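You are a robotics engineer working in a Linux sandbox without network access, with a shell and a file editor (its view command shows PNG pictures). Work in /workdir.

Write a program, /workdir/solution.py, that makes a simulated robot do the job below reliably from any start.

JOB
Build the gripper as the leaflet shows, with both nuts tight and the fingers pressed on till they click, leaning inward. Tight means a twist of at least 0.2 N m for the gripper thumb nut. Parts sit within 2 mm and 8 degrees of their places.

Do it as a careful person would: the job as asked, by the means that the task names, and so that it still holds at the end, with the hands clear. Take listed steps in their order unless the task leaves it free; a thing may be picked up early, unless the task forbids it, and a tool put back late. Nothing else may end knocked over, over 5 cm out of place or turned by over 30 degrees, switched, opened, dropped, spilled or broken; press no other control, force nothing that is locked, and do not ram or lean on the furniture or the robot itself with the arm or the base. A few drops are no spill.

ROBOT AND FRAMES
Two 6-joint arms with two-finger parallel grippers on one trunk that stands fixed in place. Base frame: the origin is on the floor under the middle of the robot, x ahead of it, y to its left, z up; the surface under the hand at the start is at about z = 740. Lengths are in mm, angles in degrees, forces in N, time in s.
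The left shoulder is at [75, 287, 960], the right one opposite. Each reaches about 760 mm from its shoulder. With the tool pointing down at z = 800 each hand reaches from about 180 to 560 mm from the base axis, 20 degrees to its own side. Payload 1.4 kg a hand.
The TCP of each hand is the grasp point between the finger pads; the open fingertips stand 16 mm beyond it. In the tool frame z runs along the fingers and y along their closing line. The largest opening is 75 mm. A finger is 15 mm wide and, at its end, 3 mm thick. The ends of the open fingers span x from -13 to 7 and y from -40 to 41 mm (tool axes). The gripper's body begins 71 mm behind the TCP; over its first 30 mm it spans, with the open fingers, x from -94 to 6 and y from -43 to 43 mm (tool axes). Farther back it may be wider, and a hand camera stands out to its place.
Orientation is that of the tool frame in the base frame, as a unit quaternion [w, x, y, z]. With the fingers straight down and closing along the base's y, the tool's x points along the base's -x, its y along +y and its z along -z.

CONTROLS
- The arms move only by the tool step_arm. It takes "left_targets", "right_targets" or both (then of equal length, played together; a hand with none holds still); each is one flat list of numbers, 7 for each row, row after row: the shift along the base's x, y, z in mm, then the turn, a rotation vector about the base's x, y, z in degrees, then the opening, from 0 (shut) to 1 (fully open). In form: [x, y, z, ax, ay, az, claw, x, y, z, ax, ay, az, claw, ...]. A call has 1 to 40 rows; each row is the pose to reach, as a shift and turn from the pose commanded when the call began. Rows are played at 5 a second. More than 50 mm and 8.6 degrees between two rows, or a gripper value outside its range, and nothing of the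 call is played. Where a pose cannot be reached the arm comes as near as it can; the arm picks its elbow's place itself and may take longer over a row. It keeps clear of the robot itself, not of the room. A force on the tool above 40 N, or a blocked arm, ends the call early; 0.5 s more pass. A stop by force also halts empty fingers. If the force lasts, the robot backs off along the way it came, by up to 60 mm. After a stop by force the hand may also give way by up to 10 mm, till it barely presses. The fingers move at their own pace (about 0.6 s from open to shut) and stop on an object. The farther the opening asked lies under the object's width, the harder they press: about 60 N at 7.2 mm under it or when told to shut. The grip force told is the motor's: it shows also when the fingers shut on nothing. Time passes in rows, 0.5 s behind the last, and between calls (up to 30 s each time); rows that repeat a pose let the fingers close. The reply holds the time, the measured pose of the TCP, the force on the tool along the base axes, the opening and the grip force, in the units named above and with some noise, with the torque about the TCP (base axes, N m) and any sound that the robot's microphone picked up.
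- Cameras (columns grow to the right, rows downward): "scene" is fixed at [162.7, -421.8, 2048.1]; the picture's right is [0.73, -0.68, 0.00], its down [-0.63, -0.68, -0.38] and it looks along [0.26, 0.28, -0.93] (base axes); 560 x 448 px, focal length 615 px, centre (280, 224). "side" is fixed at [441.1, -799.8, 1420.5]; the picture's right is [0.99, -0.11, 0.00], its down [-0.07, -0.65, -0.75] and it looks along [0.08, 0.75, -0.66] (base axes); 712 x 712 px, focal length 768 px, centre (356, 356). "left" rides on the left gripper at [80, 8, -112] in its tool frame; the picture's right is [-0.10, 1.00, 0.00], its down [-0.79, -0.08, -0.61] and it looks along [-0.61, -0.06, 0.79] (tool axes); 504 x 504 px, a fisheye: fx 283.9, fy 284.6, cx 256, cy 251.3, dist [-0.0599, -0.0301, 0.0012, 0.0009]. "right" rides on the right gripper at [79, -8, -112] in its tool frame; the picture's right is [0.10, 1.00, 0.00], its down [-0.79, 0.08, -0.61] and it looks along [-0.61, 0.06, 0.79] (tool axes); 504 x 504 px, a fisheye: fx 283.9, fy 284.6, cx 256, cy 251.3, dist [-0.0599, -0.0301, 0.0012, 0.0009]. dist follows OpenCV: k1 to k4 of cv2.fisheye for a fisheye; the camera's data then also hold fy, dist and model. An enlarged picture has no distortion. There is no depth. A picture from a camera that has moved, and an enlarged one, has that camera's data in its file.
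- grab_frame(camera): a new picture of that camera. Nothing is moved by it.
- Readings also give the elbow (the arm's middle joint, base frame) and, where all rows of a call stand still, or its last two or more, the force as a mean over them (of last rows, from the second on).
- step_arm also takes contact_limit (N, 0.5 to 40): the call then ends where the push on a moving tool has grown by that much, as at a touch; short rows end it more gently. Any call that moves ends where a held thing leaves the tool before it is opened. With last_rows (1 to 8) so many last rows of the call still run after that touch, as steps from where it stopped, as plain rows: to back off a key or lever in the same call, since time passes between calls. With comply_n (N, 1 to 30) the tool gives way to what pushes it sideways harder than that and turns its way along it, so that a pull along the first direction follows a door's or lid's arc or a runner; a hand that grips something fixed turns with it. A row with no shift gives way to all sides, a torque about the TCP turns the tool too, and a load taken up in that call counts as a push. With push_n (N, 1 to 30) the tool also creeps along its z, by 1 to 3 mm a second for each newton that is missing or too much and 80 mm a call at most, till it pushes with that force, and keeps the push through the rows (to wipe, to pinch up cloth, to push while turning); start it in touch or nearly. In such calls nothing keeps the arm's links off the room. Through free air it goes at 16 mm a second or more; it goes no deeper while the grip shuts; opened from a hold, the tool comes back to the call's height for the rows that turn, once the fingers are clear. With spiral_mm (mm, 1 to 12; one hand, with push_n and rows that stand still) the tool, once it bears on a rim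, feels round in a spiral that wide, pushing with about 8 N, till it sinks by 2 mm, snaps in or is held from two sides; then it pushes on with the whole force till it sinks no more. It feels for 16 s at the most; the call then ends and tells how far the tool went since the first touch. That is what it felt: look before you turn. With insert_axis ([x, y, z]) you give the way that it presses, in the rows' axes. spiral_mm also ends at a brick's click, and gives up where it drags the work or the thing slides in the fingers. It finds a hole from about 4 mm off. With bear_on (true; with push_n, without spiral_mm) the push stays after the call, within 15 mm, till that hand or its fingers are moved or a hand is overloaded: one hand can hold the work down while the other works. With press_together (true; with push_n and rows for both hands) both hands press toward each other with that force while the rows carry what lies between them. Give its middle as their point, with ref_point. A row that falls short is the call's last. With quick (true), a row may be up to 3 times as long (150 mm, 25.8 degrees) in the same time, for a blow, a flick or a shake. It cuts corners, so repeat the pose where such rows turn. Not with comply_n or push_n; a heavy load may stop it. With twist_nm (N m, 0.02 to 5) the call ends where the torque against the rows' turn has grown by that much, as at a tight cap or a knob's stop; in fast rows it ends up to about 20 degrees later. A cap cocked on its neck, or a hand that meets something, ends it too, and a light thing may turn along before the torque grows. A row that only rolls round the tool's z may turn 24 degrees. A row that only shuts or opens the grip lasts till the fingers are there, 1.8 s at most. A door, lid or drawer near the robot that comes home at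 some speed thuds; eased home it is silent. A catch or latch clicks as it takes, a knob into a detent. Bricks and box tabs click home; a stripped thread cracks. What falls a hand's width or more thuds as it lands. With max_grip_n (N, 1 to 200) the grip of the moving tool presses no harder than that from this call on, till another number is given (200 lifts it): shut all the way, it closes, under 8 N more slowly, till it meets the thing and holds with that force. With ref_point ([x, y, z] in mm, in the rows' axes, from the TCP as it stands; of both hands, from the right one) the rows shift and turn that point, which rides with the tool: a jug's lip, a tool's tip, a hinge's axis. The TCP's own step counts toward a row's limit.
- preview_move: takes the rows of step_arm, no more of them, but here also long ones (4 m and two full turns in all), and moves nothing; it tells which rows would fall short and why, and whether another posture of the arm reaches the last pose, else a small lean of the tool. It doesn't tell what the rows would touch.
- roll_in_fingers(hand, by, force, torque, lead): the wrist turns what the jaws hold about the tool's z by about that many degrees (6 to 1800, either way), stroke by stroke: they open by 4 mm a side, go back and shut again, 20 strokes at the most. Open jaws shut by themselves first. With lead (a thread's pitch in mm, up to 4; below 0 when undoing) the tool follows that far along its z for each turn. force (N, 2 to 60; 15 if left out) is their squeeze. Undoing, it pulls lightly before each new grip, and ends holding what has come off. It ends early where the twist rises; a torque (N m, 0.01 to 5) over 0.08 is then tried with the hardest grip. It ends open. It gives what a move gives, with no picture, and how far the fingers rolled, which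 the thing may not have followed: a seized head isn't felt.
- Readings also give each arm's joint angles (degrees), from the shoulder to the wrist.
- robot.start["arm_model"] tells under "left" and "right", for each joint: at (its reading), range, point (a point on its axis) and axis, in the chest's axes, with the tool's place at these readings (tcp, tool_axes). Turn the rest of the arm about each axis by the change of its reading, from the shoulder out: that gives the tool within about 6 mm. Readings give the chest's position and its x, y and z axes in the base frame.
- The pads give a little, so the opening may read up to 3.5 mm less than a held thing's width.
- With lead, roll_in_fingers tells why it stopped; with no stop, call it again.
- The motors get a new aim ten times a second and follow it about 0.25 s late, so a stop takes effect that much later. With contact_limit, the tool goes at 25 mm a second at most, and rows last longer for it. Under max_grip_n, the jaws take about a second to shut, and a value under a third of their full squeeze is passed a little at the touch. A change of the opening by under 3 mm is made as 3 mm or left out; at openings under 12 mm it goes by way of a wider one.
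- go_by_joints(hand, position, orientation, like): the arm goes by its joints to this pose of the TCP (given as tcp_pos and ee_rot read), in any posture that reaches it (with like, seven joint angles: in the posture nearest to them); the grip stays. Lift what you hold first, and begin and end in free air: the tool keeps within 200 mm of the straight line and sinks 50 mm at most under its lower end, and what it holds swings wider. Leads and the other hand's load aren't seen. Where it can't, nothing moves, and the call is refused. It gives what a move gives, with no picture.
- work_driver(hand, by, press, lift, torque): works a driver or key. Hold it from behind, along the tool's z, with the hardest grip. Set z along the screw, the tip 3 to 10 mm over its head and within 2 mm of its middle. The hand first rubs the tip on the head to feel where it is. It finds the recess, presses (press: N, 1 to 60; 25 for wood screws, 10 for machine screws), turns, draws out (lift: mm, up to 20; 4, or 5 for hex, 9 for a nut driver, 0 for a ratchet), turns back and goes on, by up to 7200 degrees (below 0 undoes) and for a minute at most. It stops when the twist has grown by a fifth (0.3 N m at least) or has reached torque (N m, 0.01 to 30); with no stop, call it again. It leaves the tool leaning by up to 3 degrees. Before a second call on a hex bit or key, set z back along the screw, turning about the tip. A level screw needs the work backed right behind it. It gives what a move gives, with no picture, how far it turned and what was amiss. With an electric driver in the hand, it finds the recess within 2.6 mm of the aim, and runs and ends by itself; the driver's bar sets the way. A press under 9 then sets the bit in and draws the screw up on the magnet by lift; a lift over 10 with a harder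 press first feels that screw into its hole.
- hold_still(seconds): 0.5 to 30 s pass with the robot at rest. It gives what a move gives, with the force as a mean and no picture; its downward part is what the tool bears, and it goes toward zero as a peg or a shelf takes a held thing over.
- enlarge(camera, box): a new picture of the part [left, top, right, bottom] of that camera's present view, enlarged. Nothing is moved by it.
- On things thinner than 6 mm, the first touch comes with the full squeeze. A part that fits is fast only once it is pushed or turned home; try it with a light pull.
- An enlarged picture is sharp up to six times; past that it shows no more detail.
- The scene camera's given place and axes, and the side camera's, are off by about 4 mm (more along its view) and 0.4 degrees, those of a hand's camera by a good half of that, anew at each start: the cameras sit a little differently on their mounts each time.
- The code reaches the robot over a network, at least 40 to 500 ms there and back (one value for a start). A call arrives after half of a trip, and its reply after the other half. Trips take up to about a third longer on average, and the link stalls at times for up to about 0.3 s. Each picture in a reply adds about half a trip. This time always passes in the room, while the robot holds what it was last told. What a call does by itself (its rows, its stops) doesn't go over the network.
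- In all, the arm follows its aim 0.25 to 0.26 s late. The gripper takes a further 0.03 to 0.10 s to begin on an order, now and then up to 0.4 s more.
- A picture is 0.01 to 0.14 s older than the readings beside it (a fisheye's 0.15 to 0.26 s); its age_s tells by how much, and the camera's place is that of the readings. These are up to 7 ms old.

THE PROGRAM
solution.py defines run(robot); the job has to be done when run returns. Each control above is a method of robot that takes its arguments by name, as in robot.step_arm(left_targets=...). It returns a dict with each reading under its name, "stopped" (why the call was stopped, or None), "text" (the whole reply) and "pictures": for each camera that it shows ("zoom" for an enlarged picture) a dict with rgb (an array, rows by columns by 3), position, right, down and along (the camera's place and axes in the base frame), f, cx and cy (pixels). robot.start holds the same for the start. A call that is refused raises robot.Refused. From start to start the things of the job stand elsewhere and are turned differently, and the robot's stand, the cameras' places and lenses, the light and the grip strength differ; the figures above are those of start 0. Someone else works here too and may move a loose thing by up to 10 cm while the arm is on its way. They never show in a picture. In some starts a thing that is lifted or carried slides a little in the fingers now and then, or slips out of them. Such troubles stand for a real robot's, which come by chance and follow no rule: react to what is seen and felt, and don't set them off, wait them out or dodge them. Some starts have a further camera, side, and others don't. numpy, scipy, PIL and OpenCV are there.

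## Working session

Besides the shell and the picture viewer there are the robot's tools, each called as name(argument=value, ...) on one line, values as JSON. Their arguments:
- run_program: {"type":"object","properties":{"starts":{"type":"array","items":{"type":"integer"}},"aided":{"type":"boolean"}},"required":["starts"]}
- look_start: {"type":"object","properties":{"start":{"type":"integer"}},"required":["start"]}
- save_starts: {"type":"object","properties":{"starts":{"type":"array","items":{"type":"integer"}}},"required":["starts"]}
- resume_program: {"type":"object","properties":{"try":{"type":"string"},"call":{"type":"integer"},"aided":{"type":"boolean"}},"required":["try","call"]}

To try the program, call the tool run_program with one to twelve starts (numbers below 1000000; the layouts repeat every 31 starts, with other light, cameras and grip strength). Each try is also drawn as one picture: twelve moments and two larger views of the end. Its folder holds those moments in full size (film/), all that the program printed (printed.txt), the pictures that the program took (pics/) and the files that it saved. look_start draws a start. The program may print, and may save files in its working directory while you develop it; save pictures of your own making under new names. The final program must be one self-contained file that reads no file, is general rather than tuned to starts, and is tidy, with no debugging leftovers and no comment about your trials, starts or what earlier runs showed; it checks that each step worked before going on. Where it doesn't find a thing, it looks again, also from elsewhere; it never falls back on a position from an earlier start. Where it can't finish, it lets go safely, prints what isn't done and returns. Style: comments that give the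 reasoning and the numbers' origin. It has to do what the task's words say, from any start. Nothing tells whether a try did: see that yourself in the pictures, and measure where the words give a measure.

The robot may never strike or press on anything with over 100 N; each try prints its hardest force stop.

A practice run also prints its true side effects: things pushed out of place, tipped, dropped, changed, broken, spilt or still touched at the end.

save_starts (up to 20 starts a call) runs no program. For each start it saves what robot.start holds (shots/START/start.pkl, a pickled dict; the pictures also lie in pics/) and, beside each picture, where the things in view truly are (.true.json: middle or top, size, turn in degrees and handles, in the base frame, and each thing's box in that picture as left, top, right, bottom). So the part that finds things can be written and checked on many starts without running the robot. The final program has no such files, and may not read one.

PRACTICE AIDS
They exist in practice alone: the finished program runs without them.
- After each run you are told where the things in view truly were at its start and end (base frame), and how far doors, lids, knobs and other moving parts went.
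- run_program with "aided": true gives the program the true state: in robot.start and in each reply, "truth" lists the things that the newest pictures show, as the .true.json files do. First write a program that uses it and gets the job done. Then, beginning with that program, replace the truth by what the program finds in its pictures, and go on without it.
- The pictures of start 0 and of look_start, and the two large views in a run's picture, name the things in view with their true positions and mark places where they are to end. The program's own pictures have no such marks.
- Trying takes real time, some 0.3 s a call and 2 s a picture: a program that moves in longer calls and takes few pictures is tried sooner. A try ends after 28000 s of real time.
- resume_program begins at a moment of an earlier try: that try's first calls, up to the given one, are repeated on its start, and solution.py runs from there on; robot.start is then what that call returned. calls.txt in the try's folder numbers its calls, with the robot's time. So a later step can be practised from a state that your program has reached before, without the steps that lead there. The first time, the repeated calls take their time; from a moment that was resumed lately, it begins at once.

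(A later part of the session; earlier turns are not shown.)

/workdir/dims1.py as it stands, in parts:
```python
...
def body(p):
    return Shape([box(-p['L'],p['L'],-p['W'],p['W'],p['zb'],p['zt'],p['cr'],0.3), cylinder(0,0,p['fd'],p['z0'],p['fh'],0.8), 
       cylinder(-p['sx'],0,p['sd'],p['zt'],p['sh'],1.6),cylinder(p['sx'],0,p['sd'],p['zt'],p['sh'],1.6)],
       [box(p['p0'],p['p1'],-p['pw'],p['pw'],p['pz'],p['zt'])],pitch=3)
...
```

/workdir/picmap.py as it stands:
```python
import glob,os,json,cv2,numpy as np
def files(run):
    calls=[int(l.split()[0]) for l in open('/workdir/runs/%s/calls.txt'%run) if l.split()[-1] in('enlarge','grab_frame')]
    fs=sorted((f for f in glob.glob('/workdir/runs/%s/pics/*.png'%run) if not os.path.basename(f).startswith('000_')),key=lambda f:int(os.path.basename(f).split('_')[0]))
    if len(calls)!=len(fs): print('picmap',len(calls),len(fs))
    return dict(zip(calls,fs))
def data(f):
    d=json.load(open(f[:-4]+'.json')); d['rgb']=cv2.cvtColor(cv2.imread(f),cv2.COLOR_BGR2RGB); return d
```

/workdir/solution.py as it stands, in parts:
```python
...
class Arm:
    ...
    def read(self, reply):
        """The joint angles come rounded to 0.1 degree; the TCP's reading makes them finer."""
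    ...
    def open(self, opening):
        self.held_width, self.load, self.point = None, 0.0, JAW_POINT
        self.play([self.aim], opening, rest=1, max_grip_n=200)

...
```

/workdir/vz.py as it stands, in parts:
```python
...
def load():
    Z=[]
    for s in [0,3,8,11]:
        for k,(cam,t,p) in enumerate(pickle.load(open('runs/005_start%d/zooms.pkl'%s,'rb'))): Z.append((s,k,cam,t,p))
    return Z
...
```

run_program(starts=[8012,8045,8077,8110,8143,8183])

```text
start 8012: the program ran to its end; ended at 2363 s after 1756 calls; force stops 0; side effects: none; picture: runs/049_start8012/film.png
truly, at the start (base frame, mm): gripper body middle [549.0, -27.0, 784.0], turned 173.0 degrees; servo motor middle [545.0, 180.0, 770.0], turned -90.0 degrees; guide frame middle [618.0, 245.0, 752.0], turned -90.0 degrees; brass pinion middle [545.0, 243.0, 749.0], turned -90.0 degrees; slotted cover middle [622.0, -245.0, 755.0], turned -90.0 degrees; brass spacer middle [545.0, 325.0, 750.0], turned -90.0 degrees; toothed slider middle [479.0, 266.0, 759.0], turned -90.0 degrees; rubber fingertip middle [442.0, -193.0, 757.0], turned -74.0 degrees; brass spacer middle [477.0, 325.0, 750.0], turned -90.0 degrees; toothed slider middle [479.0, 178.0, 759.0], turned -90.0 degrees; rubber fingertip middle [541.0, -284.0, 757.0], turned 116.0 degrees; gripper thumb nut middle [545.0, -320.0, 751.0], turned -90.0 degrees; gripper finger middle [557.0, -213.0, 754.0], turned 80.0 degrees; gripper thumb nut middle [477.0, -320.0, 751.0], turned -90.0 degrees; gripper finger middle [463.0, -152.0, 754.0], turned 83.0 degrees; gripper drive tray middle [550.0, 245.0, 746.0], turned -90.0 degrees
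truly, at the end (base frame, mm): gripper body middle [319.0, -12.0, 784.0], turned -96.0 degrees; servo motor middle [320.0, -3.0, 782.0], turned -96.0 degrees; guide frame middle [319.0, -13.0, 801.0], turned -97.0 degrees; brass pinion middle [319.0, -13.0, 803.0], turned 172.0 degrees; slotted cover middle [319.0, -13.0, 812.0], turned -97.0 degrees; brass spacer middle [327.0, 53.0, 786.0], turned -112.0 degrees; toothed slider middle [326.0, -18.0, 814.0], turned -96.0 degrees; rubber fingertip middle [322.0, 5.0, 865.0], turned 83.0 degrees; brass spacer middle [312.0, -78.0, 786.0], turned -108.0 degrees; toothed slider middle [313.0, -8.0, 814.0], turned 83.0 degrees; rubber fingertip middle [317.0, -31.0, 865.0], turned -96.0 degrees; gripper thumb nut middle [327.0, 53.0, 822.0], turned -54.0 degrees; gripper finger middle [322.0, 10.0, 844.0], turned 83.0 degrees; gripper thumb nut middle [312.0, -78.0, 822.0], turned 27.0 degrees; gripper finger middle [317.0, -37.0, 844.0], turned -96.0 degrees; gripper finger tray middle [550.0, -245.0, 746.0], turned -90.0 degrees
the finger isn't where it was
The gripper is built.

start 8045: the program ran to its end; ended at 2038 s after 1817 calls; force stops 0; side effects: none; picture: runs/049_start8045/film.png
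truly, at the start (base frame, mm): gripper body middle [515.0, -39.0, 784.0], turned 59.0 degrees; servo motor middle [545.0, 130.0, 770.0], turned -90.0 degrees; guide frame middle [618.0, 195.0, 752.0], turned -90.0 degrees; brass pinion middle [546.0, 226.0, 749.0], turned -121.0 degrees; slotted cover middle [622.0, -295.0, 755.0], turned -90.0 degrees; brass spacer middle [545.0, 275.0, 750.0], turned -90.0 degrees; toothed slider middle [479.0, 216.0, 759.0], turned -90.0 degrees; rubber fingertip middle [528.0, -276.0, 757.0], turned 42.0 degrees; brass spacer middle [477.0, 275.0, 750.0], turned -90.0 degrees; toothed slider middle [459.0, 113.0, 759.0], turned 5.0 degrees; rubber fingertip middle [547.0, -320.0, 757.0], turned -89.0 degrees; gripper thumb nut middle [545.0, -370.0, 751.0], turned -90.0 degrees; gripper finger middle [545.0, -227.0, 772.0], turned -90.0 degrees; gripper thumb nut middle [499.0, -392.0, 751.0], turned -19.0 degrees; gripper finger middle [508.0, -216.0, 754.0], turned 13.0 degrees; gripper finger tray middle [550.0, -295.0, 746.0], turned -90.0 degrees
truly, at the end (base frame, mm): gripper body middle [303.0, -9.0, 784.0], turned 48.0 degrees; servo motor middle [296.0, -17.0, 782.0], turned 48.0 degrees; guide frame middle [303.0, -9.0, 801.0], turned -132.0 degrees; brass pinion middle [302.0, -9.0, 803.0], turned -64.0 degrees; slotted cover middle [303.0, -9.0, 812.0], turned 48.0 degrees; brass spacer middle [258.0, -58.0, 786.0], turned -178.0 degrees; toothed slider middle [305.0, -17.0, 814.0], turned -132.0 degrees; rubber fingertip middle [314.0, 4.0, 865.0], turned 47.0 degrees; brass spacer middle [347.0, 40.0, 786.0], turned -146.0 degrees; toothed slider middle [299.0, -2.0, 814.0], turned 47.0 degrees; rubber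 fingertip middle [290.0, -22.0, 865.0], turned -132.0 degrees; gripper thumb nut middle [347.0, 40.0, 822.0], turned -34.0 degrees; gripper finger middle [318.0, 7.0, 844.0], turned 47.0 degrees; gripper thumb nut middle [258.0, -58.0, 822.0], turned 42.0 degrees; gripper finger middle [286.0, -26.0, 844.0], turned -133.0 degrees; gripper drive tray middle [550.0, 195.0, 746.0], turned -90.0 degrees
the spacer isn't where it was
it slipped out of the fingers
it slipped out of the fingers
The gripper is built.

start 8077: the program ran to its end; ended at 1994 s after 1718 calls; force stops 0; side effects: none; picture: runs/049_start8077/film.png
truly, at the start (base frame, mm): gripper body middle [460.0, -10.0, 784.0], turned 132.0 degrees; servo motor middle [545.0, 180.0, 770.0], turned -90.0 degrees; guide frame middle [618.0, 245.0, 752.0], turned -90.0 degrees; brass pinion middle [541.0, 255.0, 749.0], turned -99.0 degrees; slotted cover middle [622.0, -245.0, 755.0], turned -90.0 degrees; brass spacer middle [545.0, 325.0, 750.0], turned -90.0 degrees; toothed slider middle [479.0, 266.0, 759.0], turned -90.0 degrees; rubber fingertip middle [489.0, -142.0, 757.0], turned -64.0 degrees; brass spacer middle [477.0, 325.0, 750.0], turned -90.0 degrees; toothed slider middle [454.0, 165.0, 759.0], turned -35.0 degrees; rubber fingertip middle [510.0, -285.0, 757.0], turned 81.0 degrees; gripper thumb nut middle [543.0, -338.0, 751.0], turned -123.0 degrees; gripper finger middle [526.0, -210.0, 754.0], turned 68.0 degrees; gripper thumb nut middle [564.0, -269.0, 751.0], turned 91.0 degrees; gripper finger middle [568.0, -178.0, 754.0], turned -40.0 degrees; gripper drive tray middle [550.0, 245.0, 746.0], turned -90.0 degrees
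truly, at the end (base frame, mm): gripper body middle [316.0, -3.0, 784.0], turned 72.0 degrees; servo motor middle [313.0, -13.0, 782.0], turned 72.0 degrees; guide frame middle [316.0, -3.0, 801.0], turned -108.0 degrees; brass pinion middle [317.0, -3.0, 803.0], turned 163.0 degrees; slotted cover middle [316.0, -3.0, 812.0], turned 71.0 degrees; brass spacer middle [337.0, 59.0, 786.0], turned -178.0 degrees; toothed slider middle [322.0, -9.0, 814.0], turned -108.0 degrees; rubber fingertip middle [311.0, -20.0, 865.0], turned -107.0 degrees; brass spacer middle [295.0, -66.0, 786.0], turned -101.0 degrees; toothed slider middle [311.0, 3.0, 814.0], turned 72.0 degrees; rubber fingertip middle [322.0, 14.0, 865.0], turned 72.0 degrees; gripper thumb nut middle [337.0, 60.0, 822.0], turned -60.0 degrees; gripper finger middle [309.0, -25.0, 844.0], turned -107.0 degrees; gripper thumb nut middle [296.0, -66.0, 822.0], turned 148.0 degrees; gripper finger middle [324.0, 19.0, 844.0], turned 72.0 degrees; gripper finger tray middle [550.0, -245.0, 746.0], turned -90.0 degrees
The gripper is built.

start 8110: the program ran to its end; ended at 1976 s after 1768 calls; force stops 0; side effects: none; picture: runs/049_start8110/film.png
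truly, at the start (base frame, mm): gripper body middle [533.0, 90.0, 784.0], turned 123.0 degrees; servo motor middle [545.0, 280.0, 770.0], turned -90.0 degrees; guide frame middle [618.0, 345.0, 752.0], turned -90.0 degrees; brass pinion middle [559.0, 343.0, 749.0], turned 165.0 degrees; slotted cover middle [622.0, -145.0, 755.0], turned -90.0 degrees; brass spacer middle [545.0, 425.0, 750.0], turned -90.0 degrees; toothed slider middle [479.0, 366.0, 759.0], turned -90.0 degrees; rubber fingertip middle [509.0, -71.0, 757.0], turned -164.0 degrees; brass spacer middle [477.0, 425.0, 750.0], turned -90.0 degrees; toothed slider middle [479.0, 278.0, 759.0], turned -90.0 degrees; rubber fingertip middle [549.0, -117.0, 757.0], turned 72.0 degrees; gripper thumb nut middle [583.0, -41.0, 751.0], turned 77.0 degrees; gripper finger middle [545.0, -77.0, 772.0], turned -90.0 degrees; gripper thumb nut middle [560.0, -236.0, 751.0], turned 144.0 degrees; gripper finger middle [487.0, -120.0, 754.0], turned -115.0 degrees; gripper drive tray middle [550.0, 345.0, 746.0], turned -90.0 degrees
truly, at the end (base frame, mm): gripper body middle [308.0, 0.0, 784.0], turned 81.0 degrees; servo motor middle [306.0, -11.0, 782.0], turned 81.0 degrees; guide frame middle [308.0, 0.0, 801.0], turned -99.0 degrees; brass pinion middle [308.0, 0.0, 803.0], turned 33.0 degrees; slotted cover middle [308.0, 0.0, 812.0], turned 81.0 degrees; brass spacer middle [318.0, 65.0, 786.0], turned -147.0 degrees; toothed slider middle [314.0, -6.0, 814.0], turned -99.0 degrees; rubber fingertip middle [311.0, 18.0, 865.0], turned -99.0 degrees; brass spacer middle [298.0, -66.0, 786.0], turned -171.0 degrees; toothed slider middle [302.0, 5.0, 814.0], turned 82.0 degrees; rubber fingertip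 middle [305.0, -18.0, 865.0], turned 81.0 degrees; gripper thumb nut middle [298.0, -66.0, 822.0], turned -52.0 degrees; gripper finger middle [311.0, 24.0, 844.0], turned 82.0 degrees; gripper thumb nut middle [318.0, 65.0, 822.0], turned -11.0 degrees; gripper finger middle [304.0, -24.0, 844.0], turned -99.0 degrees; gripper finger tray middle [550.0, -145.0, 746.0], turned -90.0 degrees
the slider isn't where it was
The gripper is built.

start 8143: the program ran to its end; ended at 1913 s after 1780 calls; force stops 0; side effects: none; picture: runs/049_start8143/film.png
truly, at the start (base frame, mm): gripper body middle [542.0, -22.0, 784.0], turned -5.0 degrees; servo motor middle [528.0, 154.0, 770.0], turned -110.0 degrees; guide frame middle [618.0, 245.0, 752.0], turned -90.0 degrees; brass pinion middle [545.0, 243.0, 749.0], turned -90.0 degrees; slotted cover middle [622.0, -245.0, 755.0], turned -90.0 degrees; brass spacer middle [545.0, 325.0, 750.0], turned -90.0 degrees; toothed slider middle [479.0, 266.0, 759.0], turned -90.0 degrees; rubber fingertip middle [552.0, -299.0, 757.0], turned 126.0 degrees; brass spacer middle [477.0, 325.0, 750.0], turned -90.0 degrees; toothed slider middle [479.0, 178.0, 759.0], turned -90.0 degrees; rubber fingertip middle [495.0, -195.0, 757.0], turned -162.0 degrees; gripper thumb nut middle [455.0, -192.0, 751.0], turned -152.0 degrees; gripper finger middle [545.0, -177.0, 772.0], turned -90.0 degrees; gripper thumb nut middle [489.0, -341.0, 751.0], turned -17.0 degrees; gripper finger middle [506.0, -151.0, 754.0], turned 89.0 degrees; gripper drive tray middle [550.0, 245.0, 746.0], turned -90.0 degrees
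truly, at the end (base frame, mm): gripper body middle [319.0, 3.0, 784.0], turned -92.0 degrees; servo motor middle [320.0, 13.0, 782.0], turned -92.0 degrees; guide frame middle [320.0, 3.0, 801.0], turned -92.0 degrees; brass pinion middle [320.0, 3.0, 803.0], turned -157.0 degrees; slotted cover middle [320.0, 3.0, 812.0], turned 88.0 degrees; brass spacer middle [322.0, 69.0, 786.0], turned -178.0 degrees; toothed slider middle [327.0, 0.0, 814.0], turned -92.0 degrees; rubber fingertip middle [320.0, 21.0, 865.0], turned -92.0 degrees; brass spacer middle [317.0, -63.0, 786.0], turned -101.0 degrees; toothed slider middle [313.0, 7.0, 814.0], turned 88.0 degrees; rubber fingertip middle [320.0, -14.0, 865.0], turned -92.0 degrees; gripper thumb nut middle [322.0, 69.0, 822.0], turned -19.0 degrees; gripper finger middle [319.0, -20.0, 844.0], turned -92.0 degrees; gripper thumb nut middle [317.0, -63.0, 822.0], turned 37.0 degrees; gripper finger middle [320.0, 26.0, 844.0], turned 88.0 degrees; gripper drive tray middle [550.0, 245.0, 746.0], turned -90.0 degrees
The gripper is built.

start 8183: the program ran to its end; ended at 1920 s after 1807 calls; force stops 0; side effects: none; picture: runs/049_start8183/film.png
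truly, at the start (base frame, mm): gripper body middle [541.0, 49.0, 784.0], turned -9.0 degrees; servo motor middle [545.0, 230.0, 770.0], turned -90.0 degrees; guide frame middle [618.0, 295.0, 752.0], turned -90.0 degrees; brass pinion middle [544.0, 326.0, 749.0], turned 82.0 degrees; slotted cover middle [634.0, -200.0, 755.0], turned -93.0 degrees; brass spacer middle [545.0, 375.0, 750.0], turned -90.0 degrees; toothed slider middle [479.0, 316.0, 759.0], turned -90.0 degrees; rubber fingertip middle [570.0, -209.0, 757.0], turned -1.0 degrees; brass spacer middle [477.0, 375.0, 750.0], turned -90.0 degrees; toothed slider middle [478.0, 200.0, 759.0], turned -10.0 degrees; rubber fingertip middle [587.0, -96.0, 757.0], turned 54.0 degrees; gripper thumb nut middle [561.0, -292.0, 751.0], turned -126.0 degrees; gripper finger middle [543.0, -103.0, 754.0], turned 144.0 degrees; gripper thumb nut middle [485.0, -267.0, 751.0], turned -93.0 degrees; gripper finger middle [491.0, -152.0, 754.0], turned -27.0 degrees; gripper finger tray middle [562.0, -196.0, 746.0], turned -93.0 degrees
truly, at the end (base frame, mm): gripper body middle [318.0, 1.0, 784.0], turned -99.0 degrees; servo motor middle [320.0, 11.0, 782.0], turned -99.0 degrees; guide frame middle [318.0, 1.0, 801.0], turned -99.0 degrees; brass pinion middle [318.0, 1.0, 803.0], turned -11.0 degrees; slotted cover middle [318.0, 0.0, 812.0], turned 81.0 degrees; brass spacer middle [329.0, 65.0, 786.0], turned 179.0 degrees; toothed slider middle [312.0, 7.0, 814.0], turned 81.0 degrees; rubber fingertip middle [315.0, -16.0, 865.0], turned 81.0 degrees; brass spacer middle [308.0, -64.0, 786.0], turned -93.0 degrees; toothed slider middle [324.0, -4.0, 814.0], turned -99.0 degrees; rubber fingertip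 middle [321.0, 19.0, 865.0], turned 81.0 degrees; gripper thumb nut middle [308.0, -64.0, 822.0], turned -93.0 degrees; gripper finger middle [322.0, 25.0, 844.0], turned 81.0 degrees; gripper thumb nut middle [328.0, 66.0, 822.0], turned 30.0 degrees; gripper finger middle [314.0, -22.0, 844.0], turned -99.0 degrees; gripper finger tray middle [562.0, -196.0, 746.0], turned -93.0 degrees
the spacer isn't where it was
the jaws shut to 0.0 mm on the cover
The gripper is built.
```

```bash
cd /workdir && cat > chk.py <<'E'
import numpy as np
# body(x,y,yaw), fingers, tips, nuts as reported at the end
D={7007:((303,4,89),[(303,28),(303,-20)],[(303,-14),(303,22)],[(304,70),(302,-62)]),
7045:((316,0,-95),[(319,23),(315,-24)],[(318,17),(315,-18)],[(323,66),(310,-66)]),
7077:((319,2,87),[(320,26),(317,-20)],[(320,20),(318,-15)],[(323,68),(315,-63)]),
7109:((316,1,-97),[(319,23),(314,-22)],[(319,18),(315,-17)],[(308,-65),(325,66)]),
7141:((318,2,82),[(315,-21),(321,27)],[(320,21),(316,-16)],[(327,68),(309,-63)]),
7173:((324,4,89),[(324,-20),(325,26)],[(325,-14),(324,21)],[(323,-62),(325,70)]),
8012:((319,-12,-96),[(322,10),(317,-37)],[(322,5),(317,-31)],[(327,53),(312,-78)]),
8045:((303,-9,48),[(318,7),(286,-26)],[(314,4),(290,-22)],[(347,40),(258,-58)]),
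8077:((316,-3,72),[(309,-25),(324,19)],[(311,-20),(322,14)],[(337,60),(296,-66)]),
8110:((308,0,81),[(311,24),(304,-24)],[(311,18),(305,-18)],[(298,-66),(318,65)]),
8143:((319,3,-92),[(319,-20),(320,26)],[(320,21),(320,-14)],[(322,69),(317,-63)]),
8183:((318,1,-99),[(322,25),(314,-22)],[(315,-16),(321,19)],[(308,-64),(328,66)])}
for s,(b,f,t,n) in D.items():
    a=np.radians(b[2]); R=np.array([[np.cos(a),np.sin(a)],[-np.sin(a),np.cos(a)]])
    out=[]
    for ps,nom in ((f,23.5),(t,18),(n,66)):
        l=(np.array(ps)-b[:2])@R.T; out.append(np.hypot(abs(l[:,0])-nom,l[:,1]).max().round(1))
    print(s,'worst miss: finger, tip, nut',*out)
E
python chk.py; cmp solution.py sol_built_v3.py && cmp solution.py runs/049_start8183/solution.py && echo same; grep -n "^import\|^from\|open(\"\|open('\|print(" solution.py; grep -n -i "start [0-9]\|trial run\|earlier run\|debug\|TODO" solution.py; python - <<'E'
import picmap,json
f=picmap.files('049_start8183')
print([c for c in sorted(f) if 500<c<1000 and json.load(open(f[c][:-4]+'.json'))['position'][1]<-90 and json.load(open(f[c][:-4]+'.json'))['position'][2]<1100])
E
```

```text
7007 worst miss: finger, tip, nut 0.6 0.3 0.2
7045 worst miss: finger, tip, nut 1.2 1.0 1.3
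7077 worst miss: finger, tip, nut 1.7 1.0 1.1
7109 worst miss: finger, tip, nut 1.3 1.2 1.1
7141 worst miss: finger, tip, nut 1.7 1.3 0.7
7173 worst miss: finger, tip, nut 1.6 1.3 0.2
8012 worst miss: finger, tip, nut 1.7 1.4 1.3
8045 worst miss: finger, tip, nut 1.6 1.1 0.8
8077 worst miss: finger, tip, nut 0.8 0.6 0.6
8110 worst miss: finger, tip, nut 1.0 0.3 0.9
8143 worst miss: finger, tip, nut 1.0 1.9 0.7
8183 worst miss: finger, tip, nut 0.9 0.8 0.4
same
11:from functools import partial
12:from itertools import product
14:import cv2
15:import numpy as np
16:from scipy.linalg import block_diag
17:from scipy.optimize import linear_sum_assignment
18:from scipy.spatial import ConvexHull
19:from scipy.spatial.transform import Rotation
2876:                print(f"  ({trouble})")
2900:            print(trouble)
2905:                print(f"  ({trouble})")
2929:            print("Not done:", ", ".join(label for label, *_ in steps[number:-1]))
2931:    print("The gripper is built.")
[741, 747, 761, 762, 776, 783, 799, 802, 823, 826, 834, 849, 898, 904, 921, 924, 925, 931, 935, 952]
```

View /workdir/runs/049_start8045/film.png

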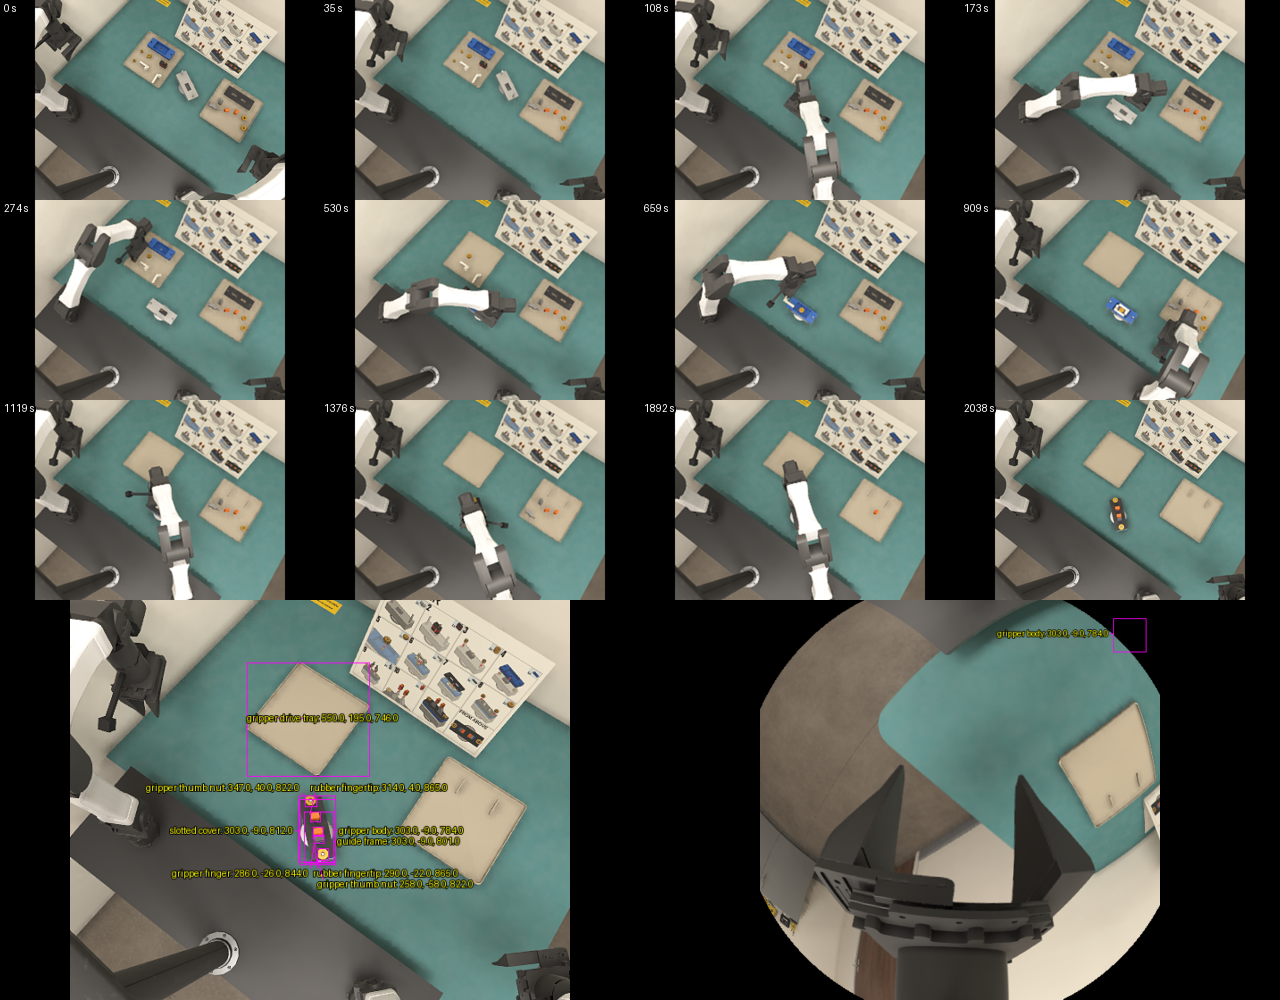

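```bash
cd /workdir && cmp solution.py sol_built_v3.py && echo "identical to the tested build" && python3 -c "import ast;ast.parse(open('solution.py').read());print('parses')" && wc -l solution.py && (grep -nE "\bopen\(|pickle|np\.load|imread|imwrite|truth" solution.py || echo "no file access, no use of truth")
```

```text
identical to the tested build
parses
2935 solution.py
1172:    def open(self, opening):
1824:    arm.open(opening)
2750:        arm.open(40)
2854:            arm.open(clear)
2857:            arm.open(gauge)
2877:        arm.open(arm.held_width + 12 if arm.held_width else arm.opening)
2889:            arm.open(MOST_OPENING)
```

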